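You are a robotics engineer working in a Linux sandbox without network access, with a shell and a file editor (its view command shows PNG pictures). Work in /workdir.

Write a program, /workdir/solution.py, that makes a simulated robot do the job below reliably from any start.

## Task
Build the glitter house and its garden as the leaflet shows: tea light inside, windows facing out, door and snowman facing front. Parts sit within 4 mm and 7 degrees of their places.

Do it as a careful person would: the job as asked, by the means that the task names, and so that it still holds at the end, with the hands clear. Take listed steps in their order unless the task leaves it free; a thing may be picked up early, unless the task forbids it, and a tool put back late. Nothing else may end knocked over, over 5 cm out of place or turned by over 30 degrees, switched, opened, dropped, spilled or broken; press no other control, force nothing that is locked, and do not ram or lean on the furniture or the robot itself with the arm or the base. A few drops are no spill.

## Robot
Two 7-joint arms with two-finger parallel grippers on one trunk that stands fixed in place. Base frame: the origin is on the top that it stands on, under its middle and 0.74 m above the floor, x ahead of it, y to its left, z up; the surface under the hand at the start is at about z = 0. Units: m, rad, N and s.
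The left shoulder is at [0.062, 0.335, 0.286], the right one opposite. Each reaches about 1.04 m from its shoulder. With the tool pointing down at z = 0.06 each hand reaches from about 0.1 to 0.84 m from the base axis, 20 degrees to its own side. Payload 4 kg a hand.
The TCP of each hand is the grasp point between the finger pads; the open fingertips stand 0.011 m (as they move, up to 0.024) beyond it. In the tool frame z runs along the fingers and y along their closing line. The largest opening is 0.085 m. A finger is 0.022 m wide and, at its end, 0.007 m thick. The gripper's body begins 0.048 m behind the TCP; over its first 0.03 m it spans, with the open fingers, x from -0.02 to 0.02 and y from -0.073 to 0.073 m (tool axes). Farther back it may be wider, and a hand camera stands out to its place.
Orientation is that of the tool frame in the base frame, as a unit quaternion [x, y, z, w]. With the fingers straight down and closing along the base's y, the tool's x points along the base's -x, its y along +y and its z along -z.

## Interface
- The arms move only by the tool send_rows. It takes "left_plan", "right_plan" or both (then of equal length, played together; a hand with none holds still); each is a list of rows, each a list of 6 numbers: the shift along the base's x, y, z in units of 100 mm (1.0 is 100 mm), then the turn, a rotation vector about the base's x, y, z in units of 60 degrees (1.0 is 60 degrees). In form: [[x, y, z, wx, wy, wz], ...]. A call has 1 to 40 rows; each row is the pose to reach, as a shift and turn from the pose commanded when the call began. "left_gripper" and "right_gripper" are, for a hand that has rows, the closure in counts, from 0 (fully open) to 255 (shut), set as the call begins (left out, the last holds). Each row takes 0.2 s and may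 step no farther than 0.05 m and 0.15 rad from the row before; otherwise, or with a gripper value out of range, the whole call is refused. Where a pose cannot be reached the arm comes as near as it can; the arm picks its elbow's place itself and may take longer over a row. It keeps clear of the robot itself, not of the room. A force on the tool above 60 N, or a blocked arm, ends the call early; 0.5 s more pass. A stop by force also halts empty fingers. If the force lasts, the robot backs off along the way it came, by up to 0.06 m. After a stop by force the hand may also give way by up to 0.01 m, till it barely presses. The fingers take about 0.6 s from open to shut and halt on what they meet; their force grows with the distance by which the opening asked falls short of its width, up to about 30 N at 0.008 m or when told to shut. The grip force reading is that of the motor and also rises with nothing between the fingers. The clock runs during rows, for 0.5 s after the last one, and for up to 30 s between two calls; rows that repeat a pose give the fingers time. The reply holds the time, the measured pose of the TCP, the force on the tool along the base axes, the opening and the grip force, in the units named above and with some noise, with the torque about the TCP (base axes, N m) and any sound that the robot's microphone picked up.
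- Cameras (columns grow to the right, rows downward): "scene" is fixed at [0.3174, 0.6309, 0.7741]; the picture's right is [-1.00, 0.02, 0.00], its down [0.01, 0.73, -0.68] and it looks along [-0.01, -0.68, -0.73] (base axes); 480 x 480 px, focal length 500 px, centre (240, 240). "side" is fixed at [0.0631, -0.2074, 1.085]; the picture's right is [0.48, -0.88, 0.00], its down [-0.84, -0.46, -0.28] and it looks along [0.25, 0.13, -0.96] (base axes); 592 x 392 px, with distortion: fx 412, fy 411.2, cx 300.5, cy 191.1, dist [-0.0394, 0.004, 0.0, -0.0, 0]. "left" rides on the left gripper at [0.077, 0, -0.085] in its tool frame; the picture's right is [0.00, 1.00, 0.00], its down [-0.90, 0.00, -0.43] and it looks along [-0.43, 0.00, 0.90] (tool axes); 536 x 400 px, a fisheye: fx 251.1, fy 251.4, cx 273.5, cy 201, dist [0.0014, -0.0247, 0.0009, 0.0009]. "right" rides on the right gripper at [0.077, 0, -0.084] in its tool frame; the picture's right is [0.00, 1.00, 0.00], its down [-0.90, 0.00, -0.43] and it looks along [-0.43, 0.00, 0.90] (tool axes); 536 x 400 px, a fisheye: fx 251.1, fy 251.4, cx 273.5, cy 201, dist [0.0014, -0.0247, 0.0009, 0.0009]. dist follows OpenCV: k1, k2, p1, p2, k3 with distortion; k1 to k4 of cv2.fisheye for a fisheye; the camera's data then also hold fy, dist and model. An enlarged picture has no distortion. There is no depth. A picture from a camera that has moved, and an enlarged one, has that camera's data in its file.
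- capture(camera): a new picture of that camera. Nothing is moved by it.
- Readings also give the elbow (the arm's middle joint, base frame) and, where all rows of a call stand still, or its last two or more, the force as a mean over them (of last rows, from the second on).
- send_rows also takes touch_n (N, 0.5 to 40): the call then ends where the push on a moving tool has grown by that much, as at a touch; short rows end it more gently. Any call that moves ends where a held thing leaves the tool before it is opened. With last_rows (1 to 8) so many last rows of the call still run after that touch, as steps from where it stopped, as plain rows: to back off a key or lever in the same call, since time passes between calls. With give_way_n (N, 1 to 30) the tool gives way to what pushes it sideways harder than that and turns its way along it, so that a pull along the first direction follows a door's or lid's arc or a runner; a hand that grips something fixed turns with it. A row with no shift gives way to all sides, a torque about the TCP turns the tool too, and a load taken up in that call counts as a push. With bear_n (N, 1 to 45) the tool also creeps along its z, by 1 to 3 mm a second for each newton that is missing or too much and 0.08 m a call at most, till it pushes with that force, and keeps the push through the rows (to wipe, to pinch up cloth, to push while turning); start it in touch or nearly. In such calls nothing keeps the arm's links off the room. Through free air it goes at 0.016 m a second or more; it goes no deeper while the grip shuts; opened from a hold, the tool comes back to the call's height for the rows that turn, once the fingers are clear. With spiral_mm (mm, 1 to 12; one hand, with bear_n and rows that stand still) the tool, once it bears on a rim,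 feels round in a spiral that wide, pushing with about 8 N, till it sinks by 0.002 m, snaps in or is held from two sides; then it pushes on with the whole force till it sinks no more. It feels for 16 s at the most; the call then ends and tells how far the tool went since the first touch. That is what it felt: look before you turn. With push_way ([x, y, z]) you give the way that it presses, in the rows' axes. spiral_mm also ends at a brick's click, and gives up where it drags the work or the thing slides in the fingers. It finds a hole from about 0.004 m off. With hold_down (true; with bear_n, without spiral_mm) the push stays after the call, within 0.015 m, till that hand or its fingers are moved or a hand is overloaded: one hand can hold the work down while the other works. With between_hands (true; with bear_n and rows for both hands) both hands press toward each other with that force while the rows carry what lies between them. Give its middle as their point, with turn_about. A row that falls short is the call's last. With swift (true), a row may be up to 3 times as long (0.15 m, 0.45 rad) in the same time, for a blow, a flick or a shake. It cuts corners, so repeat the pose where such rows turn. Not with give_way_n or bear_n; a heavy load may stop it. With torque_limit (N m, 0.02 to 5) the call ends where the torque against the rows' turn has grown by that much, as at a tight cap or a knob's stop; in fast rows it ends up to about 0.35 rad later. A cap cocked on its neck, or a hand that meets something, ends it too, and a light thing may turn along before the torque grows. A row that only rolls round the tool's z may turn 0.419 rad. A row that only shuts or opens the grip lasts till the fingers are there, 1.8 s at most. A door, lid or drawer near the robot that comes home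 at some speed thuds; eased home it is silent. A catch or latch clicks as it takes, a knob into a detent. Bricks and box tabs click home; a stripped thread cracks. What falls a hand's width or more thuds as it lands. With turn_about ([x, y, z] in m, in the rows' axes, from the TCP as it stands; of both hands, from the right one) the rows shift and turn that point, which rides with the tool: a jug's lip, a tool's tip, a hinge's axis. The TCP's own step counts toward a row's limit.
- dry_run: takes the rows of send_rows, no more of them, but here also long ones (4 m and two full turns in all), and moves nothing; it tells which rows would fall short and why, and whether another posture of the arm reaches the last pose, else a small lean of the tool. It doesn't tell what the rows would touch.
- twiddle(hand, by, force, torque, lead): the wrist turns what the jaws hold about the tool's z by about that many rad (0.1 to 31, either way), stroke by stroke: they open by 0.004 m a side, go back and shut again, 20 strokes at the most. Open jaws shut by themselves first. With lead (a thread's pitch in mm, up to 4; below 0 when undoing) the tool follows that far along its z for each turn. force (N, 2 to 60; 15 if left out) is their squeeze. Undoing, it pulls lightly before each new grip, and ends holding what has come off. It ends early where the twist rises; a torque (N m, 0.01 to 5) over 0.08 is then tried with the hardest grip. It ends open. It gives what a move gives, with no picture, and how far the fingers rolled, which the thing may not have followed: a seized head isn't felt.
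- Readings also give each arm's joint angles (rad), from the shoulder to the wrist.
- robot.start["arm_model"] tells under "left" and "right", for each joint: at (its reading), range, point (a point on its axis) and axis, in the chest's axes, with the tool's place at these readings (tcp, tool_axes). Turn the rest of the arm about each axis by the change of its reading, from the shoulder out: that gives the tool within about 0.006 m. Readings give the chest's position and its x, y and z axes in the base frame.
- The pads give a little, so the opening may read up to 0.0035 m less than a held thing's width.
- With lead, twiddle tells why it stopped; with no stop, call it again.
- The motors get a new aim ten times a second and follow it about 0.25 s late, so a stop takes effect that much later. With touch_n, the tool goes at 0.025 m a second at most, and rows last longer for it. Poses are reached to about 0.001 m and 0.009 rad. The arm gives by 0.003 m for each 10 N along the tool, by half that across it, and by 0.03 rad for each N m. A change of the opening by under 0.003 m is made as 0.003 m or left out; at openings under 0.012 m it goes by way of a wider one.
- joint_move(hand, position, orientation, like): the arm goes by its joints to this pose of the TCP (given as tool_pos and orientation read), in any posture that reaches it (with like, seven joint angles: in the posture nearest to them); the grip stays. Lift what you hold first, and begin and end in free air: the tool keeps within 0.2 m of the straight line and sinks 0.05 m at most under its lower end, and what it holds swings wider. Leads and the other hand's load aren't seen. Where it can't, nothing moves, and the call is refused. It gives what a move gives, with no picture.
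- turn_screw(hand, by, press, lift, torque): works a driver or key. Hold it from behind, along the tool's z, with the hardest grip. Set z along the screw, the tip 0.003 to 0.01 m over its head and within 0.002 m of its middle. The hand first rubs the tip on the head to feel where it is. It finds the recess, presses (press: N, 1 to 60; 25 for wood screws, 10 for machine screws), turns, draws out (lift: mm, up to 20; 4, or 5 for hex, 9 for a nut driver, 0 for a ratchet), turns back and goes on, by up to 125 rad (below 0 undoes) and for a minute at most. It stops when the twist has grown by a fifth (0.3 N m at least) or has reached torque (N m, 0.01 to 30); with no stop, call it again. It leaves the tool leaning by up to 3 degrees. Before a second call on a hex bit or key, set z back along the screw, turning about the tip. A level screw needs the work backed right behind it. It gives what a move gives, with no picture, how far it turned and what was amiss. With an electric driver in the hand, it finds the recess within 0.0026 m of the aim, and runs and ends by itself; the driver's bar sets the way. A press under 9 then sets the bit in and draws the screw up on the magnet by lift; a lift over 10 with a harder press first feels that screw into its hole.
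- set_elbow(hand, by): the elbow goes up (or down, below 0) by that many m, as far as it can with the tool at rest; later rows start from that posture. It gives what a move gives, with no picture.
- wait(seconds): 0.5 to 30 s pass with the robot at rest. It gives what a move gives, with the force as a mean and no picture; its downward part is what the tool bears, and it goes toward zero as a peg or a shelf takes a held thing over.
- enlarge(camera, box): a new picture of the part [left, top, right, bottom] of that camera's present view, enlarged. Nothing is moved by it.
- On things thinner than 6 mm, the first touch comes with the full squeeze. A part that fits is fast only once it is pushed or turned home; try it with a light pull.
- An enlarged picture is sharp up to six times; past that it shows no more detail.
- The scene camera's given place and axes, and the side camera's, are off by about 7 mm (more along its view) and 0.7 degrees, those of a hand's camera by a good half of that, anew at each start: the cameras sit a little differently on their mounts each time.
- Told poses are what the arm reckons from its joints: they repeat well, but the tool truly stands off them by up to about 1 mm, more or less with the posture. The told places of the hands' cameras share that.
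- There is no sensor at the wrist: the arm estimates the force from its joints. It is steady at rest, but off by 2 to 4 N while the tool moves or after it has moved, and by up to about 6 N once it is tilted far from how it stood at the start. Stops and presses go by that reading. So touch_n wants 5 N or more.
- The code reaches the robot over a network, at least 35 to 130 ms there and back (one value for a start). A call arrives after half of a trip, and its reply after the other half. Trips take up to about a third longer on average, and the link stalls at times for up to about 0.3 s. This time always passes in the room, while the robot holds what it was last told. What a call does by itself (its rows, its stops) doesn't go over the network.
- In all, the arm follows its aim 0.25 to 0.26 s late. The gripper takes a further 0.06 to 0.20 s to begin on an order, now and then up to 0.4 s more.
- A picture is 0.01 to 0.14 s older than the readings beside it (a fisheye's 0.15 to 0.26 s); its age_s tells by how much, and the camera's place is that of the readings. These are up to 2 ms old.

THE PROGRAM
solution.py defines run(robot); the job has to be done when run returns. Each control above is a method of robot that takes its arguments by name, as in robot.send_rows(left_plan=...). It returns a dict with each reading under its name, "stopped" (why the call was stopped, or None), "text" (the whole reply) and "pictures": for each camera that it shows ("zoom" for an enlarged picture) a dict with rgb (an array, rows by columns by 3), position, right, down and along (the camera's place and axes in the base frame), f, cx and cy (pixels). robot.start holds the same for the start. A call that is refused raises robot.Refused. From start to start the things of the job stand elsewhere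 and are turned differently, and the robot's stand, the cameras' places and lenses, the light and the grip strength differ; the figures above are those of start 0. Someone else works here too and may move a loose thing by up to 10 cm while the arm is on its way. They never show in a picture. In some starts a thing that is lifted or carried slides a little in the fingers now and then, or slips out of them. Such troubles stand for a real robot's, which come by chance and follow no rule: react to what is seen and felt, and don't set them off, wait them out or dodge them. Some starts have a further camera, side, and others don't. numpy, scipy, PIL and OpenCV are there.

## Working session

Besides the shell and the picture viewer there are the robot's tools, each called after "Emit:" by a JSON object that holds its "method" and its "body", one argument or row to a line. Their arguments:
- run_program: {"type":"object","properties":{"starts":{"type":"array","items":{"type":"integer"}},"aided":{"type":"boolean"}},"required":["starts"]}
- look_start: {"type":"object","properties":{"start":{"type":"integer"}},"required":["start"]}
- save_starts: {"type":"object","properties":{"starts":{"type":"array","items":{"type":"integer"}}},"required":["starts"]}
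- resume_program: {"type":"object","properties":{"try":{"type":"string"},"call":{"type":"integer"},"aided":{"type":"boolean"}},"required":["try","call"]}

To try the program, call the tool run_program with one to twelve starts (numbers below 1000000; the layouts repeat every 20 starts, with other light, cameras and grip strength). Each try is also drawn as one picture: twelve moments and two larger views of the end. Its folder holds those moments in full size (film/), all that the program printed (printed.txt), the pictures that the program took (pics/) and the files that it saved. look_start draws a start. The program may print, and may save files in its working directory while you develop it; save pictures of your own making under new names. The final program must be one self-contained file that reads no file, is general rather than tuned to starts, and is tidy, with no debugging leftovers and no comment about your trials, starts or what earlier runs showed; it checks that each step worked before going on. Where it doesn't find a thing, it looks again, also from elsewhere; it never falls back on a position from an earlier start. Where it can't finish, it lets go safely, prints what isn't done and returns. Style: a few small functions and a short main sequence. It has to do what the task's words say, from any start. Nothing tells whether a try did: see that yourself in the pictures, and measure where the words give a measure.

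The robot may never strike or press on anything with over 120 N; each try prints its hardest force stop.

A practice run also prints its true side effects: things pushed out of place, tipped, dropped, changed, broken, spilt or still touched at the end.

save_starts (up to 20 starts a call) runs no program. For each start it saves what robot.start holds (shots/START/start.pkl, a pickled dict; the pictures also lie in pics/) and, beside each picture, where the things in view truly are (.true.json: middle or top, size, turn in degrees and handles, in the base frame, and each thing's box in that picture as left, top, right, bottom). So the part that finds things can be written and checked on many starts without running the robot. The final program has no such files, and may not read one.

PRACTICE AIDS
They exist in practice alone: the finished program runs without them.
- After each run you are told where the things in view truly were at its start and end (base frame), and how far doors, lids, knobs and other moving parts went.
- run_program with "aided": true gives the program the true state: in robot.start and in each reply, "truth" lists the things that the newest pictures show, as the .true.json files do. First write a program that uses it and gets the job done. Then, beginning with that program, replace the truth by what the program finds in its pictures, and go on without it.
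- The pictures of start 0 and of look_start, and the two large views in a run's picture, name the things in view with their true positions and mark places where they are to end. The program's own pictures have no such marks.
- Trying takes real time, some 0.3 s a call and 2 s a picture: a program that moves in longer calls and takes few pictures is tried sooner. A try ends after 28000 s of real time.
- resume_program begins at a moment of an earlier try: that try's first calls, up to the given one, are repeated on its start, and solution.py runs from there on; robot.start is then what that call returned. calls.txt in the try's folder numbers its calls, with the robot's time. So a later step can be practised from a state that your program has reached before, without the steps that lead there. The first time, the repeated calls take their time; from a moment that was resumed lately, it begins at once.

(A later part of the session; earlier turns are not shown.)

```bash
cd /workdir; cat src/f_finding.py src/g_planning.py
```

```text
# ---------------------------------------------------------------- looking for things

TOUR = [(450, 400, 330, 270, 0), (330, 0, 250, 230, 0), (220, 30, 250, 140, 10), (330, 130, 250, 50, 0),
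        (190, 200, 300, 35, 30), (330, 470, 300, 110, 0), (240, 330, 320, 190, 15)]
TABLE_TOP = (0, -620), (620, 620)
WOBBLE = np.array([1, 1, 1, 0.2, 0.2, 0.2])  # how far a camera may be off its told pose


class Cell:
    """The two arms, and the things that they have found."""

    def __init__(self, robot):
        self.arms = [Arm(robot, "left"), Arm(robot, "right")]
        self.table = Thing("table", Shape([(UNKNOWN, box((-50, 800), (-900, 900), (-20, 0)))]))
        self.base = Thing("base", base_shape())
        self.racks = [Thing("wall rack", rack_shape(WALL_SLOTS)), Thing("tree rack", rack_shape(TREE_SLOTS))]
        for rack in self.racks:
            rack.faint = True
        self.parts = kit(self.base, *self.racks)
        self.scene, self.lost = [], None

    def other(self, arm):
        return self.arms[arm is self.arms[0]]

    def load(self, arm):
        return next((part for part in self.parts if part.carrier is arm), None)

    def obstacles(self, arm, *but):
        other = self.other(arm)
        return [t for t in self.scene if t.carrier is not arm and t not in but] + trunk() + other.parts() * (other not in but)

    def hand(self, arm, gap=None):
        load = self.load(arm)
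        return Hand(arm, gap or arm.gap, self.obstacles(arm), load and (load.shape, load.local))

    def rise(self, arm):
        hand = self.hand(arm)
        arm.glide(next(hand.ways_out(shifted(arm.T, 5 * UP)), shifted(arm.T, UP * (CRUISE - hand.lowest(arm.T)))), 20)

    def travel(self, arm, goal, gap=None):
        """Takes a hand to a pose if there is a clear way, and tells whether there was."""
        if gap and gap > arm.gap + 5 and self.hand(arm, gap).clearance(arm.T, 10) < 10:
            self.rise(arm)
        route = next((r for r in itertools.islice(self.hand(arm, gap).routes(arm.T, goal), 8) if arm.reaches(r)), None)
        if route:
            arm.go(route, gap)
        return bool(route)

    def park(self, *arms):
        """Takes free hands home, the higher one first."""
        def away(arm):
            return self.load(arm) is None and norm(arm.T - arm.home) > 3

        arms = sorted(filter(away, arms), key=lambda arm: -arm.T[2, 3])
        for arm in arms:
            self.travel(arm, arm.home)
        for arm in arms:
            if away(arm) and not self.travel(arm, arm.home):
                self.rise(arm)
            if away(arm) or norm(arm.elbow - arm.raised_elbow(arm.home)) > 70:
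                arm.reset_posture()

    def view(self, arm, point, radius):
        return View(arm.picture(point, radius), arm, [p for a in self.arms for p in a.parts()] + trunk())

    def tour(self):
        """Wide views of the whole table."""
        views = []
        for arm in self.arms:
            self.park(self.other(arm))
            for x, y, z, yaw, pitch in TOUR * (self.load(arm) is None):
                if self.travel(arm, tool_pose(x, y * arm.sign, z, yaw * arm.sign, pitch), OPEN):
                    views.append(self.view(arm, moved(arm.camera(), np.array([0, -100, 300])), 400))
        return views

    def face(self, thing, arms, unlike=(), hidden_by=(), axis=None, headroom=0):
        """Takes a free hand to where its camera sees most of a thing, and returns its arm.

        It looks from another side than the cameras at the poses unlike, if it can along a level axis,
        and so that its own fingers leave some headroom over the thing in view.
        """
        middle, options = thing.middle(), []
        screens = [t for t in self.scene if t.name != thing.name and t.carrier not in self.arms] + [thing, *hidden_by, *trunk()]
        for azimuth, slope, farther in itertools.product(range(0, 360, 20), (20, 38, 52, 63), (0, 100)):
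            toward = pose(yaw=azimuth, pitch=slope)[:3, 2]
            eye = middle + toward * (230 + farther + thing.shape.radius)
            seen = np.mean(in_sight(thing, eye, screens, 150)[2])
            amiss = farther / 5 + sum(max(0, 75 - angle(toward, unit(T[:3, 3] - middle))) for T in unlike)
            if axis is not None:
                amiss += (min(angle(unit(toward[:2]), way * unit(axis[:2])) for way in (1, -1)) / 11) ** 2
            for arm, aside in itertools.product([a for a in arms if self.load(a) is None], (0, -25, 25)):
                T = tool_pose(*eye, azimuth + 180 + aside, slope - 33 + headroom * slope / 500) @ frame(-arm.mount[:3, 3])
                way = norm((arm.waypoint(T)[0] - arm.waypoint(arm.T)[0]) / (50, 50, 50, 15, 15, 15))
                awkward = arm.effort(T) + abs(aside) / 3 + abs(slope - 42) / 4
                options.append((-40 * np.log(seen + 0.005) + amiss + way + awkward, (arm, T)))

        def crowding(option):
            arm, T = option
            if Hand(arm, OPEN, [*self.obstacles(arm), *hidden_by]).clearance(T, 25) < 25:
                return np.inf
            links = arm.links(T, arm.raised_elbow(T))
            return 2 * (15 - min((links.distance(t.shape, t.T, 15) for t in hidden_by), default=15))

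        for arm, T in itertools.islice(best_first(options, crowding), 40):
            self.park(self.other(arm))
            if self.travel(arm, T, OPEN):
                return arm
        raise Trouble(f"no place to see the {thing.name} from")

    def look_at(self, thing, margin, unlike=()):
        return self.view(self.face(thing, self.arms, [view.T for view in unlike]), thing.middle(), thing.shape.radius + margin)

    def check(self, thing, views):
        """Fits a thing, and what it sits on, to views; it has to be about where it was thought to be."""
        carrier = [(thing.carrier, (2, 2, 0.5, 0, 0, 1))] if isinstance(thing.carrier, Thing) else []
        free = carrier + [(thing, np.multiply(thing.freedom, 0.15 if carrier else 0.3))]
        if track(views, free, self.scene, [([view], WOBBLE) for view in views[1:]]):
            raise Lost(thing)

    def spot(self, thing, views, region=TABLE_TOP, ruled_out=(), kind=Evidence):
        """Puts a thing where it fits the views best, and tells how well its colours agree."""
        self.scene += [t for t in (thing, *self.parts) if (t is thing or t.rides_on(thing)) and t not in self.scene]
        evidence = kind(thing, views, self.scene, ruled_out)
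        thing.T = search(thing, evidence, *region)[0]
        return evidence.agreement(thing.T)

    def with_riders(self, thing):
        """What to fit so that a thing moves as one with all that sits in it."""
        return [(t, np.zeros(6)) for t in self.scene if t.carrier is thing] + [(thing, thing.freedom)]

    def fit_closely(self, thing, views, kind):
        """Fits a thing to views of it from near its present place, and tells whether its edges and colours are there."""
        place, cameras, fits = thing.middle()[:2], [view.local for view in views], []
        for T in [thing.T, *distinct(search(thing, kind(thing, views, self.scene), place - 14, place + 14), thing.shape)[:3]]:
            thing.T = T
            edges = max(fit(views, self.with_riders(thing), self.scene, (5, 2.5, 1.2, 0.6), [([v], WOBBLE) for v in views]))
            fits.append((edges, colour_fit(thing, views, self.scene), thing.T))
            for view, camera in zip(views, cameras):
                view.local = camera
        edges, colours, thing.T = max(fits, key=lambda found: found[0] + found[1] / 3)
        shown, whole = (sum(len(visible_edges(view, thing, scene, 800)[0]) for view in views) for scene in (self.scene, [thing]))
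        doubt = 0.35 * (1 - shown / (whole + 1)) * (kind is KeenEvidence)  # a shadow can pass for a half hidden thing
        return edges > 0.66 + doubt and colours > 0.15

    def examine(self, thing, kind=Evidence):
        """Tells whether a thing is about where it was spotted, by a close look from two sides."""
        spotted, views = thing.T, []
        for _ in range(2):
            views.append(self.look_at(thing, 22, views))
            found = self.fit_closely(thing, views, kind)
            if not found:
                thing.T = spotted
        return found

    def find(self, thing, views, region=TABLE_TOP):
        """Looks closely at the likeliest places in the views till the thing is found."""
        ruled_out, kind = [], KeenEvidence if thing.rests else Evidence
        for _ in range(3):
            self.spot(thing, views, region, ruled_out, kind)
            if self.examine(thing, kind):
                thing.settle()
                return True
            ruled_out.append(thing.middle())
        return False

    def find_again(self, thing):
        """Looks for a thing in what it sat in, round its last place, and then all over the table."""
        for arm in filter(self.load, self.arms):
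            self.travel(arm, arm.home)
        if isinstance(thing.carrier, Thing):
            self.find_again(thing.carrier)
            if self.examine(thing):
                return thing.settle()
        self.lost, last, near = thing, thing.T, (thing.middle()[:2] - 140, thing.middle()[:2] + 140)
        thing.put(last)
        first = self.look_at(thing, 140)
        if not self.find(thing, [first, self.look_at(thing, 140, [first])], near) and not self.find(thing, self.tour()):
            thing.put(last)
            raise Trouble(f"the {thing.name} is nowhere to be seen")
        self.lost = None

    def calibrate(self, views):
        """Finds the base, and by it each camera's white and how it is truly turned on the hand."""
        groups = [(arm, [view for view in views if view.arm is arm]) for arm in self.arms]
        cameras = [(own, (0, 0, 0, 0.5, 0.5, 0.5)) for _, own in groups]
        self.spot(self.base, views)
        for windows in ((12, 8, 4, 2), (2, 1, 0.6)):
            share, = refine(views, [(self.base, (20, 20, 0, 0, 0, 5))], self.scene, windows, cameras)
        if share < 0.5:
            return False
        for arm, own in groups:
            balance_white(arm, own, self.base)
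            arm.correction = inv(own[0].told) @ own[0].local
        return True

    def mark(self, thing, views, region=TABLE_TOP):
        """Notes roughly where a thing stands that is only to be kept clear of."""
        if self.spot(thing, views, region) < 0.25:
            self.scene.remove(thing)
        else:
            refine(views, [(thing, (30, 40, 0, 0, 0, 12))], self.scene, (40, 20, 10, 5))

    def find_base(self):
        """Tours the table till the base is found, and returns the views."""
        for _ in range(2):
            views, self.scene = self.tour(), []
            for arm in self.arms:
                balance_white(arm, [view for view in views if view.arm is arm])
            leaflet, tray = Thing("leaflet", leaflet_shape()), Thing("tray", tray_shape())
            self.mark(leaflet, views)
            if self.calibrate(views):
                self.mark(tray, views, ((0, -850), (620, 850)))
                tray.shape = Shape([(UNKNOWN, box((-141, 141), (-123, 123), (0, 70)))], 10)
                wall = pose(max(self.base.T[0, 3] + 350, leaflet.T[0, 3] + 228))
                self.scene.append(Thing("room wall", Shape([(CREAM, box((0, 50), (-900, 900), (0, 700)))]), wall))
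                return views
        raise Trouble("the base is nowhere to be seen")

    def survey(self):
        for arm in self.arms:
            arm.locate_camera()
            arm.glide(shifted(arm.T, UP * (330 - arm.T[2, 3])), 46)
            arm.reset_posture()
        views = self.find_base()
        for rack in reversed(self.racks):
            if self.spot(rack, views) < 0.12:
                self.find_again(rack)
            refine(views, self.with_riders(rack), self.scene, (8, 4, 2, 1))
        loose = sorted((part for part in self.parts if part.carrier is None), key=lambda part: -part.shape.radius)
        for part in loose:
            self.spot(part, views)
        for part in loose:
            if not self.examine(part):
                self.find_again(part)


# ---------------------------------------------------------------- choosing grips

PLAY, LIFT, MEETING_HEIGHT = 12.0, 22.0, 290.0
Plan = namedtuple("Plan", "arm grip support seat giver", defaults=[None])


def hand_pose(plan, height=0):
    """The pose of the hand that holds the part at a height over the plan's seat."""
    return plan.support.T @ pose(z=height) @ plan.seat @ plan.grip.T


def hover_height(plan, part, obstacles):
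    """The least height over the seat from which on the part and the hand are clear of everything."""
    hand = Hand(plan.arm, plan.grip.width, obstacles, (part.shape, inv(plan.grip.T)))
    clear = [hand.clearance(hand_pose(plan, height), 5) >= 5 for height in range(8, 160, 3)]
    return next((8 + 3 * k for k in range(len(clear)) if all(clear[k:k + 10])), 160)


class Planner:
    """Finds the arm, grip and seat for a part that leave the most room and strain the least."""

    def __init__(self, cell, part, setbacks):
        self.cell, self.part, self.setbacks, self.rooms = cell, part, setbacks, {}
        self.holder = part.carrier if part.carrier in cell.arms else None
        self.obstacles = {arm: cell.obstacles(arm, part, self.holder) for arm in cell.arms}

    def tightness(self, arm, width, T):
        """A cost for the want of room round a grip at the pose T: open, and shut on the way straight up."""
        key = arm, width, *np.round(T[:3] * (50, 50, 50, 1)).flat
        if key not in self.rooms:
            least, shut = Hand(arm, width + PLAY, self.obstacles[arm]).clearance(T, 8), Hand(arm, width, self.obstacles[arm])
            for rise in range(0, 60, 12):
                least = shut.clearance(shifted(T, rise * UP), least) if least > 1 else 0
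            self.rooms[key] = least
        return 60 / self.rooms[key] - 60 / 8 if self.rooms[key] > 1 else np.inf

    def tight_at_start(self, plan):
        if self.holder:
            return 0
        fouls = hand_shape(plan.grip.width + 4).distance(self.part.shape, inv(plan.grip.T), 0) < -0.5
        return np.inf if fouls else self.tightness(plan.arm, plan.grip.width, self.part.T @ plan.grip.T)

    def tight_at_end(self, plan):
        return self.tightness(plan.arm, plan.grip.width, hand_pose(plan))

    def takes(self, grips):
        """The ways to take the part as it is now, as cost, arm and grip."""
        if self.holder:
            return [(0, self.holder, Grip(inv(self.part.local), self.holder.width, 0))]
        whims = np.random.default_rng(self.setbacks).uniform(0, 10 * self.setbacks, len(grips))  # lets a failed grip give way
        grips = [grip._replace(T=self.part.level() @ grip.T, cost=grip.cost + whim) for grip, whim in zip(grips, whims)]
        return [(grip.cost + arm.effort(self.part.T @ grip.T), arm, grip) for arm in self.cell.arms for grip in grips]

    def plans(self, takes, support, seats):
        plans = [(cost + 4 * k * (len(seats) < 5), Plan(arm, grip, support, seat))
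                 for cost, arm, grip in takes if cost < np.inf for k, seat in enumerate(seats)]
        return [(cost + plan.arm.effort(hand_pose(plan)), plan) for cost, plan in plans]

    def workable(self, plan):
        """Whether the arm has a clear way to the part, on to the seat and out again."""
        arm, grip, part, obstacles = plan.arm, plan.grip, self.part, self.obstacles[plan.arm]
        rest, seat = plan.giver.seat if plan.giver else part.T, plan.support.T @ plan.seat
        hover, loaded = hover_height(plan, part, obstacles), Hand(arm, grip.width, obstacles, (part.shape, inv(grip.T)))
        start, over, low, goal = rest @ grip.T, *(hand_pose(plan, height) for height in (hover + BACK_OFF, hover, 0))

        def empty(place):
            return Hand(arm, grip.width + PLAY, obstacles + [Thing(part.name, part.shape, place)])

        there = [] if arm is self.holder else empty(rest).approach(start)
        down = there is not None and loaded.passes(arm.line(over, low, 15), 3)
        across = down and next(loaded.routes(shifted(start, LIFT * UP), over), None)
        out = across and list(itertools.islice(empty(seat).ways_out(goal), 1))
        return out and arm.reaches(there + [start] + across + [goal] + out)

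    def best(self, grips, support, seats, *penalties):
        ranked = best_first(self.plans(self.takes(grips), support, seats), self.tight_at_start, self.tight_at_end, *penalties)
        return next(filter(self.workable, itertools.islice(ranked, 20)), None)

    def direct(self):
        return self.best(self.part.grips, self.part.support, self.part.seats)

    def dead_end(self, plan):
        """A cost that bars a stopover from which the part cannot go straight to its seat."""
        key = plan.seat.tobytes()
        if key not in self.rooms:
            onward = copy.copy(self)
            onward.part, onward.holder = copy.copy(self.part), None
            onward.part.put(plan.support.T @ plan.seat)
            self.rooms[key] = 0 if onward.direct() else np.inf
        return self.rooms[key]

    def by_stopover(self):
        grips = self.part.grips + self.part.spare_grips
        return next(filter(None, (self.best(grips, *stopover, self.dead_end) for stopover in self.cell.stopovers(self.part))), None)

    def meetings(self, give, take):
        """Pairs of a cost and the taker's plan, for poses in which one hand can hold the part out to the other."""
        a, b = give.grip.T, take.grip.T
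        giving, taking = (hand_shape(round(plan.grip.width + PLAY)) for plan in (give, take))
        between = [inv(a) @ b @ pose(z=-back) for back in (0, 20, 40)]
        gaps = (min(giving.distance(taking, T, 6), taking.distance(giving, inv(T), 6)) for T in between)
        if angle(a[:3, 2], b[:3, 2]) < 55 or any(gap < 6 for gap in gaps):
            return []
        up, left = -unit(a[:3, 2] + b[:3, 2]), unit(b[:3, 2] - a[:3, 2]) * give.arm.sign
        upright = frame((0, 0, 0), np.array([np.cross(left, up), left, up])) @ frame(-(a[:3, 3] + b[:3, 3]) / 2)
        seats = [pose(x, y, MEETING_HEIGHT, yaw, pitch) @ upright
                 for x, y, yaw, pitch in itertools.product((260, 380), (-120, 0, 120), (0, -30, 30), (0, -30))]
        costs = [give.arm.effort(seat @ a) + take.arm.effort(seat @ b) for seat in seats]
        return [(costs[k], take._replace(giver=give._replace(seat=seats[k]))) for k in np.argsort(costs)[:2]]

    def handed_over(self):
        part, pairs = self.part, []
        gives = [(cost, Plan(arm, grip, self.cell.table, None)) for cost, arm, grip in self.takes(part.spare_grips + part.grips)]
        for arm in self.cell.arms:
            own = list(itertools.islice(best_first([(c, p) for c, p in gives if p.arm is not arm], self.tight_at_start), 8))
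            seated = self.plans([(grip.cost, arm, grip) for grip in part.grips * bool(own)], part.support, part.seats)
            for k, take in enumerate(itertools.islice(best_first(seated, self.tight_at_end), 12)):
                for j, give in enumerate(own):
                    ends = 2 * j + k + self.tight_at_start(give) + self.tight_at_end(take) + give.arm.effort(part.T @ give.grip.T)
                    pairs += [(cost + ends, plan) for cost, plan in self.meetings(give, take)]
        return next((p for p in itertools.islice(best_first(pairs), 20) if self.workable(p.giver) and self.workable(p)), None)

    def into_the_open(self):
        part = self.part
        if part.carrier:
            return None
        return self.best(part.grips + part.spare_grips + chance_pinches(part), self.cell.table, self.cell.laid_out(part, part.T))

    def choose(self):
        """Straight to the seat if that can be done; else to where it can be gripped anew, by way of the other hand, or to more room.

        A hold that has failed once is given up for a new one.
        """
        ways = [self.direct, self.by_stopover][::-1 if self.holder and self.setbacks else 1] + [self.handed_over, self.into_the_open]
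        return next(filter(None, (way() for way in ways)), None)
```

```bash
cd /workdir; cat src/h_building.py; cat dev/build.py dev/ed.py dev/hook.py dev/lg.sh dev/fakeall.sh
```

```text
# ---------------------------------------------------------------- building

DITHER = [(0, 0), (0, 1), (0, -1), (1.2, 0), (-1.2, 0)]  # where to try in turn while a part catches on the rim of its slot


class Builder(Cell):
    """Takes the parts to their seats."""

    def free_spots(self, part):
        """Places on the table between the arms, the roomiest first."""
        others = [t for t in self.scene + trunk() if t is not part]
        return sorted(itertools.product(range(130, 500, 30), range(-240, 241, 40)), key=lambda spot: 0.2 * spot[0] + 0.1 * abs(spot[1])
                      - min(t.shape.distance(part.shape, inv(t.T) @ pose(*spot, 20), 90) for t in others))

    def laid_out(self, part, attitude):
        """Poses on free places of the table, in an attitude that is turned all round."""
        turns = np.array([pose(yaw=yaw) @ attitude for yaw in range(0, 360, 30)])[:, :3, :3]
        return [T for spot in self.free_spots(part)[:2] for T in set_down(part.shape, turns, np.tile(spot, (len(turns), 1)), [])]

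    def stopovers(self, part):
        """Supports, and seats on them, from which a part can be gripped anew."""
        if part.rack:
            return [(part.rack, part.rack_slots)]
        attitudes = [pose(roll=tilt) @ pose(yaw=90) @ inv(part.level()) for tilt, _ in part.rests[:1 + part.rolls]]
        return [(self.table, self.laid_out(part, attitude)) for attitude in attitudes]

    def carry(self, arm, goal, gap=None):
        if not self.travel(arm, goal, gap):
            raise Trouble("there is no clear way")

    def pick(self, part, plan):
        """Takes a part from where it rests, or from the other hand."""
        arm, grip, giver = plan.arm, plan.grip, plan.giver and plan.giver.arm
        way = self.hand(arm, grip.width + PLAY).retreat(part.T @ grip.T)
        self.carry(arm, shifted(part.T @ grip.T, way * BACK_OFF), grip.width + PLAY)
        self.check(part, [self.view(a, part.middle(), part.shape.radius + 25) for a in (arm, giver) if a])
        goal = (part.T if giver else part.straightened()) @ grip.T @ pose(z=grip.dip)
        arm.glide(shifted(goal, way * (BACK_OFF - 15)), 46)
        arm.glide(goal, 10)
        arm.width = grip.width
        if not arm.holds(part) or abs(arm.gap - grip.width) > 1.6 + 0.13 * grip.width:
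            self.let_go(arm)
            raise Lost(part)
        part.put(arm.T @ inv(grip.T @ pose(z=grip.dip)), arm)
        if giver:
            self.let_go(giver)
            self.park(giver)
        arm.glide(shifted(arm.T, LIFT * UP), 6)

    def let_go(self, arm):
        arm.fingers(arm.width + PLAY)
        arm.glide(shifted(arm.T, self.hand(arm).retreat(arm.T) * BACK_OFF))

    def lay_down(self, arm):
        """Puts what a hand holds on a free place of the table, by touch."""
        part = self.load(arm)
        self.carry(arm, shifted(arm.T, np.r_[self.free_spots(part)[0], part.shape.radius + 40] - part.middle()))
        arm.follow(arm.line(arm.T, shifted(arm.T, -UP * self.hand(arm).lowest(arm.T)), 4), touch_n=8)
        part.put(part.T)
        self.let_go(arm)

    def put_away(self, arm):
        if self.load(arm):
            self.lay_down(arm)
        self.park(arm)

    def measure(self, part, plan):
        """Fits the part, and what it is to sit on, to what both hands see."""
        focus = (part.middle() + moved(plan.support.T @ plan.seat, part.shape.middle) + part.T[:3, 3]) / 3
        radius = 0.8 * (part.shape.radius + norm(part.middle() - focus) + 30)
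        views = [self.view(arm, focus, radius) for arm in (plan.arm, self.other(plan.arm))]
        free = [(t, (0.5, 0.5, 0.5, 2, 2, 0.5) if t.carrier else (2, 2, 1, 0.1, 0.1, 1))
                for t in (plan.support.carrier, plan.support) if t not in (None, self.table)]
        closing = np.round(np.abs(plan.grip.T[:3, 1]))
        free.append((part, np.r_[4 - 4 * closing, 5 * closing] if part.carrier is plan.arm and plan.grip.width < 5 else part.freedom))
        missed = track(views, free, self.scene, [(views[:1], WOBBLE), (views[1:], WOBBLE * 1.5)])
        if missed:
            raise Lost(missed)

    def aim(self, part, plan, height):
        """Holds the part over its seat, by eye. Returns the plan with the grip as it truly is."""
        arm = plan.arm
        for _ in range(3):
            self.measure(part, plan)
            plan = plan._replace(grip=plan.grip._replace(T=inv(part.local)))
            goal, end = hand_pose(plan, height), hand_pose(plan)
            room = Hand(arm, arm.gap, self.obstacles(arm, self.other(arm))).clearance(end, 0)
            if turn_between(arm.T, goal) > 20 or arm.strain(end) > 1.1 or room < -1:
                raise Trouble("it has shifted too far in the hand")
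            if norm(moved(goal @ part.local, part.shape.outline) - moved(part.T, part.shape.outline), axis=1).max() < 3:
                break
            arm.glide(goal, 6)
        return plan

    def lower(self, part, plan, height, way):
        """Takes the part from a height over its seat down a way, given as offsets from the seat, and tries again where it catches."""
        arm = plan.arm
        for aside in DITHER:
            plan = self.aim(part, plan, height)
            seat = plan.seat @ pose(*aside)
            place, hold = plan.support.T @ frame(seat[:3, 3]), frame((0, 0, 0), seat[:3, :3]) @ plan.grip.T
            stations = [arm.T, *(place @ step @ hold for step in (pose(z=height), *way))]
            arm.follow([T for a, b in zip(stations, stations[1:]) for T in arm.line(a, b, 4)], touch_n=15)
            if not arm.holds(part):
                raise Lost(part)
            self.measure(part, plan)
            if (inv(plan.support.T) @ part.T - plan.seat - way[-1])[2, 3] < 2.3:
                return
            arm.glide(stations[1], 6)
        raise Trouble("it catches on its way in")

    def place(self, part, plan):
        arm = plan.arm
        plan = plan._replace(grip=plan.grip._replace(T=inv(part.local)))
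        hover = hover_height(plan, part, self.obstacles(arm))
        self.carry(arm, hand_pose(plan, hover + BACK_OFF))
        if plan.support is not self.table:
            board = plan.support.carrier or plan.support
            self.check(board, [self.view(arm, hand_pose(plan)[:3, 3], 120)])
        high = arm.T
        try:
            arm.glide(hand_pose(plan, hover + SAG), 15)
            hands = [Thing("hand", hand_shape(round(arm.gap)), hand_pose(plan, height)) for height in (0, hover)]
            watcher = self.face(Thing(part.name, part.shape, plan.support.T @ plan.seat), [self.other(arm)],
                                part.watched_from[-1:], hands + arm.parts()[1:], arm.T[:3, 1], hover)
            part.watched_from.append(watcher.camera())
            heights = [hover, *(h for h in part.pauses if h < hover - 10)]
            for height, target in zip(heights, heights[1:]):
                self.lower(part, plan, height, [pose(z=target)])
            way_in = {part.support: part.way_in, part.rack: circling(RACK_TOP - RACK_SLOT_FLOOR)}.get(plan.support, [])
            self.lower(part, plan, heights[-1], way_in + [pose(z=-0.3)])
        except Trouble:
            arm.follow(arm.line(arm.T, shifted(arm.T, UP * (high - arm.T)[2, 3]), 6))
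            raise
        part.put(part.T)
        self.let_go(arm)
        self.measure(part, plan)
        part.settle()

    def move(self, part, setbacks):
        """Takes a part to its seat, or a step toward that. Tells whether there was a way."""
        self.park(*self.arms)
        plan = Planner(self, part, setbacks).choose()
        if plan and plan.giver:
            if part.carrier is not plan.giver.arm:
                self.pick(part, plan.giver)
            self.carry(plan.giver.arm, hand_pose(plan.giver))
        if plan:
            if part.carrier is not plan.arm:
                self.pick(part, plan)
            self.place(part, plan)
        return bool(plan)

    def install(self, part):
        """Brings a part to its seat, and tries again where a step fails. Returns False if that has upset an earlier part."""
        setbacks = inspected = unseen = 0
        for _ in range(12):
            try:
                if part.carrier in self.arms and not part.carrier.holds(part):
                    part.put(shifted(part.T, UP * (20 - part.middle()[2])))
                    self.lost = part
                unseen = unseen + 1 if self.lost is part and part.carrier in self.arms else 0
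                if unseen > 2:
                    self.lay_down(part.carrier)
                if self.lost and self.lost.carrier not in self.arms:
                    self.find_again(self.lost)
                self.lost = None
                if part.carrier is part.support:
                    return True
                if setbacks >= inspected + 1 and part.carrier not in self.arms:
                    inspected = setbacks
                    self.inspect()
                if any(earlier.carrier is not earlier.support for earlier in self.parts[:self.parts.index(part)]):
                    for arm in self.arms:
                        self.put_away(arm)
                    return False
                if not self.move(part, int(setbacks)):
                    raise Stuck(f"there is no way to grip the {part.name}")
            except Lost as missing:
                self.lost = missing.args[0]
                setbacks += 0.5
            except Trouble as trouble:
                print(f"{part.name}: {trouble}")
                setbacks += 1
        raise Stuck(f"the {part.name} does not get to its place")

    def inspect(self):
        """Looks at what is built from three sides, and closely at what seems amiss. Tells whether the model is complete."""
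        views = []
        for _ in range(3):
            views.append(self.look_at(self.base, 0, views))
        if track(views, [(self.base, self.base.freedom)], self.scene, [([view], WOBBLE) for view in views[1:]]):
            self.find_again(self.base)
            return False
        for part in [part for part in self.parts if part.carrier is part.support]:
            seat = part.local
            if sum(len(visible_edges(view, part, self.scene, 500)[0]) for view in views) > 60:
                if track(views, [(part, part.freedom)], self.scene) or not part.settle():
                    part.put(part.support.T @ seat)
                    if not self.examine(part) or not part.settle():
                        self.find_again(part)
        return all(part.carrier is part.support for part in self.parts)

    def build(self):
        """Installs the parts in the leaflet's order, and goes back to any that has been upset."""
        for _ in range(6):
            if all(map(self.install, self.parts)) and self.inspect():
                return
        raise Stuck("the parts do not stay in their places")


def run(robot):
    builder = Builder(robot)
    try:
        builder.survey()
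        builder.build()
    except (Trouble, Stuck) as trouble:
        missing = [part.name for part in builder.parts if part.carrier is not part.support or part is builder.lost]
        print(f"Stopped, as {trouble}. Not in place: {', '.join(missing)}.")
    for arm in builder.arms:
        try:
            builder.put_away(arm)
        except Trouble as trouble:
            print(f"The {arm.side} hand is not clear, as {trouble}.")
import glob,sys
src=''.join(open(f).read() for f in sorted(glob.glob('/workdir/src/*.py')))
open('/workdir/dev/sol.py','w').write(src)
extra=''.join(open(f).read() for f in sys.argv[2:])
if len(sys.argv)>1: open('/workdir/solution.py','w').write(src+extra)
def sub(f,a,b,n=1):
    f=f if '/' in f else [p for p in __import__('glob').glob('/workdir/src/*.py') if p.split('/')[-1].startswith(f)][0]
    s=open(f).read(); assert a in s,(f,a); open(f,'w').write(s.replace(a,b) if n==0 else s.replace(a,b,n))
def between(f,a,b,new):
    f=f if '/' in f else [p for p in __import__('glob').glob('/workdir/src/*.py') if p.split('/')[-1].startswith(f)][0]
    s=open(f).read(); i=s.index(a); j=s.index(b,i+1) if b else len(s); open(f,'w').write(s[:i]+new+s[j:])


# ---- development hook: logs only
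import pickle, sys, time, traceback
LOG, SNAPS, STATE = open('log.txt', 'w'), [], {'t': 0, 'n': 0, 'truth': {}, 'cell': None}
NAMES = {'tea light': 'battery tea light', 'roof': 'house roof', 'base': 'snowy base', 'left wall': 'side wall', 'right wall': 'side wall', 'left fence': 'picket fence', 'right fence': 'picket fence'}
def note(*a): print(f"{STATE['n']:4d} {STATE['t']:6.1f}", *a, file=LOG, flush=True)
def v6(T): return np.round(np.r_[T[:3, 3], Rotation.from_matrix(T[:3, :3]).as_rotvec(degrees=True)], 1).tolist()
def true_off(t):
    name = NAMES.get(t.name, t.name.replace('left ', '').replace('right ', ''))
    c = [q for q in STATE['truth'] if q['name'] == name]
    if not c: return ''
    m = moved(t.T, t.shape.middle * ((0, 0, 1) if 'head' in name else 1)); q = min(c, key=lambda q: norm(np.array(q['centre']) * 1000 - m))
    return f"true{np.round(np.array(q['centre']) * 1000 - m, 1).tolist()} y{q['yaw']}/{np.degrees(np.arctan2(t.T[1, 0], t.T[0, 0])):.0f} t{q['tilt']}/{angle(t.T[:3, 2], UP):.1f}"
_call = Arm.call
def call(self, control, **k):
    try: r = _call(self, control, **k)
    except Trouble as e: note('REFUSED', str(e)[:200]); raise
    STATE['n'] += 1; STATE['t'] = r.get('t', STATE['t'])
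    if control == 'enlarge': STATE['truth'] = r.get('truth', {})
    if control == 'dry_run' and 'fall short' in r['text']: note('  dry:', r['text'][:170])
    if control in ('send_rows', 'joint_move'):
        s = self.side; snd = [l for l in r['text'].split('\n') if 'sound' in l or 'hear' in l]
        rows = k.get(s + '_plan')
        if rows:
            w = np.array(rows[-1]); G = frame(self.T[:3, 3] + w[:3] * 100, Rotation.from_rotvec(w[3:] * np.pi / 3).as_matrix() @ self.T[:3, :3])
            A = frame(np.array(r[s + '_tool_pos']) * 1000, Rotation.from_quat(r[s + '_orientation']).as_matrix())
            if not r['stopped'] and (norm((G - A)[:3, 3]) > 3 or turn_between(G, A) > 2): note('  SHORT', np.round((A - G)[:3, 3], 1), round(turn_between(G, A), 1), np.round(np.degrees(r[s + '_joint angles'])), len(rows))
        if r['stopped'] or snd or 'touch_n' in k or sys._getframe(2).f_code.co_name == 'holds' or control == 'joint_move':
            note(' ', control, s, 'gap', round(r[s + '_finger_gap'] * 1000, 1), r[s + '_gripper_force'], 'F', r[s + '_force'], 'z', round(r[s + '_tool_pos'][2] * 1000, 1), r['stopped'] or '', snd or '')
    return r
Arm.call = call
def snap(label, views, free, scene, windows, loose):
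    things = list(scene) + [t for t, _ in free if t not in scene]
    vs = [dict(jpg=cv2.imencode('.jpg', v.raw, [1, 96, cv2.IMWRITE_JPEG_SAMPLING_FACTOR, cv2.IMWRITE_JPEG_SAMPLING_FACTOR_444])[1], told=v.told, local=v.local, mount=v.mount, f=v.f, centre=v.centre, side=v.arm.side, white=v.arm.white, state=getattr(v, 'state', None)) for v in views]
    SNAPS.append(dict(truth=STATE['truth'], label=label, n=STATE['n'], views=vs, things=[(t.name, t.T, t.carrier.name if isinstance(t.carrier, Thing) else None) for t in things],
                      free=[(t.name, s) for t, s in free], windows=windows, loose=[([views.index(v) for v in g], s) for g, s in loose]))
_view = Cell.view
def view(self, *a):
    v = _view(self, *a); v.state = [(b.T, b.gap, b.elbow) for b in self.arms]; STATE['cell'] = self; return v
Cell.view = view
_refine = refine
def refine(views, free, scene, windows=(5, 2.5, 1.2, 0.6), loose=()):
    fr = sys._getframe(1)
    while fr.f_code.co_name in ('fit', 'track'): fr = fr.f_back
    label = fr.f_code.co_name.replace('fit_closely', 'examine'); before = [t.T for t, _ in free]; cams = [g[0].T for g, _ in loose]
    if label == 'has_slid': return _refine(views, free, scene, windows, loose)
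    new = not (SNAPS and STATE.get('last') is views[-1])
    if new and (len(views) < 5 or label == 'calibrate'): snap(label, views, free, scene, windows, loose)
    STATE['last'] = views[-1]
    out = _refine(views, free, scene, windows, loose)
    p = free[-1][0]; rel = ''
    if label == 'measure':
        plan = fr.f_locals['plan']; w = v6(inv(plan.support.T @ plan.seat) @ p.T); rel = f' seat{w[:5] if p.round else w}'
    if label == 'locate_camera': note('camera', v6(inv(views[0].told) @ views[0].local), round(out[0], 2))
    elif label != 'examine': note(f'#{len(SNAPS) - 1}', label + '!WIDE' * (windows[0] == 15), ' | '.join(f"{t.name} {s:.2f}" + (f" d{v6(inv(b) @ t.T)} {true_off(t)}" if t is p else f" {true_off(t).split(' y')[0]}") for (t, _), b, s in zip(free, before, out)) + rel)
    else: STATE.setdefault('edges', []).append(round(float(out[-1]), 2))
    return out
def logged(cls, name, text):
    old = getattr(cls, name)
    def new(self, *a, **k):
        try: r = old(self, *a, **k)
        except Trouble as e: note(name, 'RAISED', type(e).__name__, getattr(e.args[0], 'name', e.args[0])); raise
        note(name, text(self, r, *a)); return r
    setattr(cls, name, new)
_spot = Cell.spot
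def spot(self, thing, views, *a):
    if STATE.get('spotted') is not views[-1] and self.parts[0] in self.scene and len(views) < 5: snap('spot', views, [(thing, thing.freedom)], self.scene, (5, 2, 1), [])
    STATE['spotted'] = views[-1]
    return _spot(self, thing, views, *a)
Cell.spot = spot
logged(Cell, 'spot', lambda s, r, t, *a: f'#{len(SNAPS) - 1} {t.name} {r:.2f} {v6(t.T)}')
logged(Cell, 'fit_closely', lambda s, r, t, v, kind: f"#{len(SNAPS) - 1} examine {t.name} {max(STATE.pop('edges'))} {len(v)}v {r} col {colour_fit(t, v, s.scene):.2f} {v6(t.T)} {true_off(t)}")
def plan_text(t, p):
    if not p: return f'{t.name} NONE'
    rest = p.giver.seat if p.giver else t.T
    return (f"HANDOVER [{plan_text(t, p.giver)}] " if p.giver else '') + f"{t.name} {p.arm.side} on {p.support.name} lean {angle((rest @ p.grip.T)[:3, 2], -UP):.0f}/{angle((p.support.T @ p.seat @ p.grip.T)[:3, 2], -UP):.0f} grip {np.round(moved(p.grip.T, UP * (fingertip(p.grip.width) - 11))).tolist()}"
logged(Planner, 'choose', lambda s, p: plan_text(s.part, p))
_slid = has_slid
def has_slid(part, freedom, start, *a):
    r = _slid(part, freedom, start, *a)
    if r: note('SLID', part.name, v6(inv(start) @ part.T))
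    return r
logged(Builder, 'inspect', lambda s, r: r)
logged(Builder, 'lower', lambda s, r, t, p, h, g: f'{h}->{g[-1][2, 3]}')
logged(Builder, 'pick', lambda s, r, t, p: t.name)
logged(Builder, 'place', lambda s, r, t, p: t.name)
logged(Builder, 'install', lambda s, r, t: f'{t.name} DONE')
_print = print
def print(*a, **k):
    if 'file' not in k: note('PRINT', *a)
    _print(*a, **k)
logged(Cell, 'find_again', lambda s, r, t: t.name)
_run = run
def run(robot):
    t0 = time.time()
    try: _run(robot)
    except Exception: note(traceback.format_exc()); print(traceback.format_exc()[-400:])
    finally:
        pickle.dump(SNAPS, open('snaps.pkl', 'wb')); note('END real', round(time.time() - t0), 'cpu', round(time.process_time()))
# dev/lg.sh RUN from-pattern count : compact log excerpt
grep -m1 -A${3:-20} -- "$2" runs/$1/log.txt | sed -e 's/, /,/g' -e 's/-0\.0\b/0/g' -e 's/\b0\.0\b/0/g' -e 's/send_rows //' -e 's/measure //' -e 's/  */ /g' -e 's/; the commanded pose.*//' -e 's/stopped in row/row/' | cut -c1-${4:-230}
export OMP_NUM_THREADS=1 OPENBLAS_NUM_THREADS=1
python3 dev/fake.py ${1:-0 1 2 3 4 5 6 7 8 9} > /tmp/a.txt 2>&1 &
python3 dev/fake.py ${2:-10 11 12 13 14 15 16 17 18 19} > /tmp/b.txt 2>&1; wait; cat /tmp/a.txt /tmp/b.txt
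```

```bash
cd /workdir; cat dev/hook_pinch.py; echo ------; cat dev/hook_drop.py; echo ------; ls runs | tail -12; grep -n "def set_down" -A22 src/c_vision.py
```

```text
# ---- development hook: lays a gable flat and tries edge pinches on it
def by_truth(b, wall):
    b.view(b.arms[0], wall.middle(), 200)
    q = [q for q in STATE['truth'] if q['name'] == wall.name]
    if not q or q[0]['tilt'] < 88: return b.find_again(wall)
    q = q[0]; c = np.array(q['centre']) * 1000
    wall.put(pose(c[0], c[1], round(c[2]) - 0.5, q['yaw'], roll=90 * np.sign(wall.T[2, 1])) @ frame(-wall.shape.middle))
    return q

def _run(robot):
    b = Builder(robot); b.survey(); wall = b.parts[1]; b.park(*b.arms)
    plan = Planner(b, wall, 0).direct(); b.pick(wall, plan); arm = plan.arm
    spot = (330, 470)
    for yaw in range(135, 500, 45):
        T = set_down(wall.shape, pose(yaw=yaw, roll=55)[None, :3, :3], np.array([spot]), [])[0]
        goal = shifted(T @ inv(wall.local), 30 * UP)
        if arm.strain(goal) < 0.9 and b.travel(arm, goal): break
    arm.glide(shifted(arm.T, -28 * UP)); wall.put(wall.T); b.let_go(arm); b.find_again(wall)
    results = {}
    for k in range(len(VARIANTS) * 3):
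        width, dip, asks = v = VARIANTS[k % len(VARIANTS)]
        by_truth(b, wall)
        shift = (width - 72) / (2 * np.tan(np.radians(22.5)))
        grips = [g for s in (1, -1) for g in edge_pinches(width, (s * (16 - shift * 0.383), 0, 94 - shift * 0.924), 90 + s * 22.5)]
        pl = Planner(b, wall, k)
        ranked = best_first([(c, Plan(a, g, b.table, wall.T)) for c, a, g in pl.takes(grips)], pl.tight_at_start)
        plan = next((p for p in ranked if pl.workable(p)), None)
        if not plan: note('TRIAL none'); continue
        arm, grip = plan.arm, plan.grip; z = wall.T[2, 3]
        b.carry(arm, shifted(wall.T @ grip.T, 60 * UP), OPEN)
        refine([b.view(arm, wall.middle(), 100)], [(wall, (2, 0, 2, 0, 2, 0))], b.scene)
        goal = wall.T @ grip.T @ pose(z=dip); arm.glide(shifted(goal, 15 * UP), 46); arm.glide(goal, 10); here = arm.T; trace = []
        for ask in asks:
            arm.follow([arm.T] * 2, ask and width + ask); trace.append(round(arm.gap, 1))
        b.view(arm, arm.T[:3, 3], 70)
        arm.follow(arm.line(arm.T, shifted(here, 40 * UP), 6)); trace.append(round(arm.gap, 1))
        b.view(arm, wall.middle(), 200); q = [q for q in STATE['truth'] if q['name'] == wall.name][0]; ok = q['centre'][2] > 0.012
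        note('TRIAL', v, arm.side, ok, trace, np.round(np.array(q['centre']) * 1000 - wall.middle()), q['tilt']); results.setdefault(str(v), []).append(int(ok))
        if ok: arm.follow(arm.line(arm.T, shifted(here, 3 * UP), 10))
        arm.fingers(OPEN); arm.follow(arm.line(arm.T, shifted(here, 150 * UP), 30))
    print(results)
VARIANTS = [(72, 2.5, (-2,)), (72, 2.5, (6, 2.5, -1)), (76, 2.5, (-3,)), (76, 2.5, (0,)), (72, 5, (-3,))]
------


# ---- development hook: lets some parts go while they are carried, to test the recovery
import zlib
DROP = {'armed': None, 'done': set(), 'rng': None}
_go = Arm.go
def go(self, poses, gap=None):
    if DROP['armed'] and DROP['armed'][0] is self and len(poses) > 3:
        DROP['armed'][1] -= 1
        if DROP['armed'][1] < 0:
            DROP['armed'] = None; k = int(DROP['rng'].integers(1, len(poses)))
            _go(self, poses[:k]); self.fingers(self.width + 9); self.follow([self.T] * 3, max(0, self.width - 6)); note('DROPPED', v6(self.T)[:3])
            raise Trouble('the held thing left the tool')
    _go(self, poses, gap)
Arm.go = go
_place = Builder.place
def place(self, part, plan):
    if DROP['rng'] is None: DROP['rng'] = np.random.default_rng(zlib.crc32(self.arms[0].lens['rgb'].tobytes()))
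    if part.name not in DROP['done'] and plan.support is part.support:
        DROP['done'].add(part.name)
        if DROP['rng'].random() < 0.55 and not (part.name == 'tea light' and plan.arm.side == 'left'): DROP['armed'] = [plan.arm, 0 if DROP['rng'].random() < 0.8 else 1]
    try: _place(self, part, plan)
    finally: DROP['armed'] = None
Builder.place = place
_find_again = Cell.find_again
def find_again(self, thing):
    try: return _find_again(self, thing)
    except Trouble as e:
        if 'nowhere' in str(e): raise Stuck(str(e))
        raise
Cell.find_again = find_again
_install = Builder.install
def install(self, part):
    needs = [p for p in self.parts if p is part.support or part.name == 'roof' and p.name in ('back wall', 'door wall')]
    if any(p.carrier is not p.support for p in needs): return
    try: _install(self, part)
    except Stuck as e:
        print('GAVE UP', part.name, ':', e); self.lost = None
        for arm in self.arms:
            try: self.put_away(arm)
            except Trouble: pass
        if 'nowhere' in str(e): part.put(pose(900, 900, 0))
Builder.install = install
Builder.inspect = lambda self: True
------
033_start155
033_start156
033_start157
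033_start158
033_start159
033_start160
033_start161
033_start162
033_start163
034_start154
034_start9
035_start9
363:def set_down(shape, rotations, places, scene):
364-    """Poses that put the shape's middle over the places, resting on the table or on a board."""
365-    poses = np.tile(np.eye(4), (len(places), 1, 1))
366-    poses[:, :3, :3], poses[:, :2, 3] = rotations, places - (rotations @ shape.middle)[:, :2]
367-    points = shape.outline @ rotations.transpose(0, 2, 1) + poses[:, None, :3, 3]
368-    floor = np.zeros(points.shape[:2])
369-    for board in (t for t in scene if t.name in BOARDS):
370-        size = board.shape.solids[0].corners.max(0)
371-        floor[(np.abs(moved(inv(board.T), points)[..., :2]) < size[:2] - 3).all(-1)] = size[2]
372-    poses[:, 2, 3] = (floor - points[..., 2]).max(1)
373-    return poses
374-
375-
376-def varied_best(poses, scores, shape, count):
377-    """Indices of the best poses, with no more than a few of them alike in place and attitude."""
378-    order = np.argsort(-scores)
379-    cells = np.round(np.column_stack([(poses[:, :2, :3] @ shape.middle + poses[:, :2, 3]) / 60, poses[:, 2, 2] * 1.4]))
380-    taken = Counter()
381-    ranks = [taken.update([cell]) or taken[cell] for cell in map(tuple, cells[order])]
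382-    return order[np.argsort(np.array(ranks) > 3 + count / 15, kind="stable")[:count]]
383-
384-
385-def search(thing, evidence, low, high):
```

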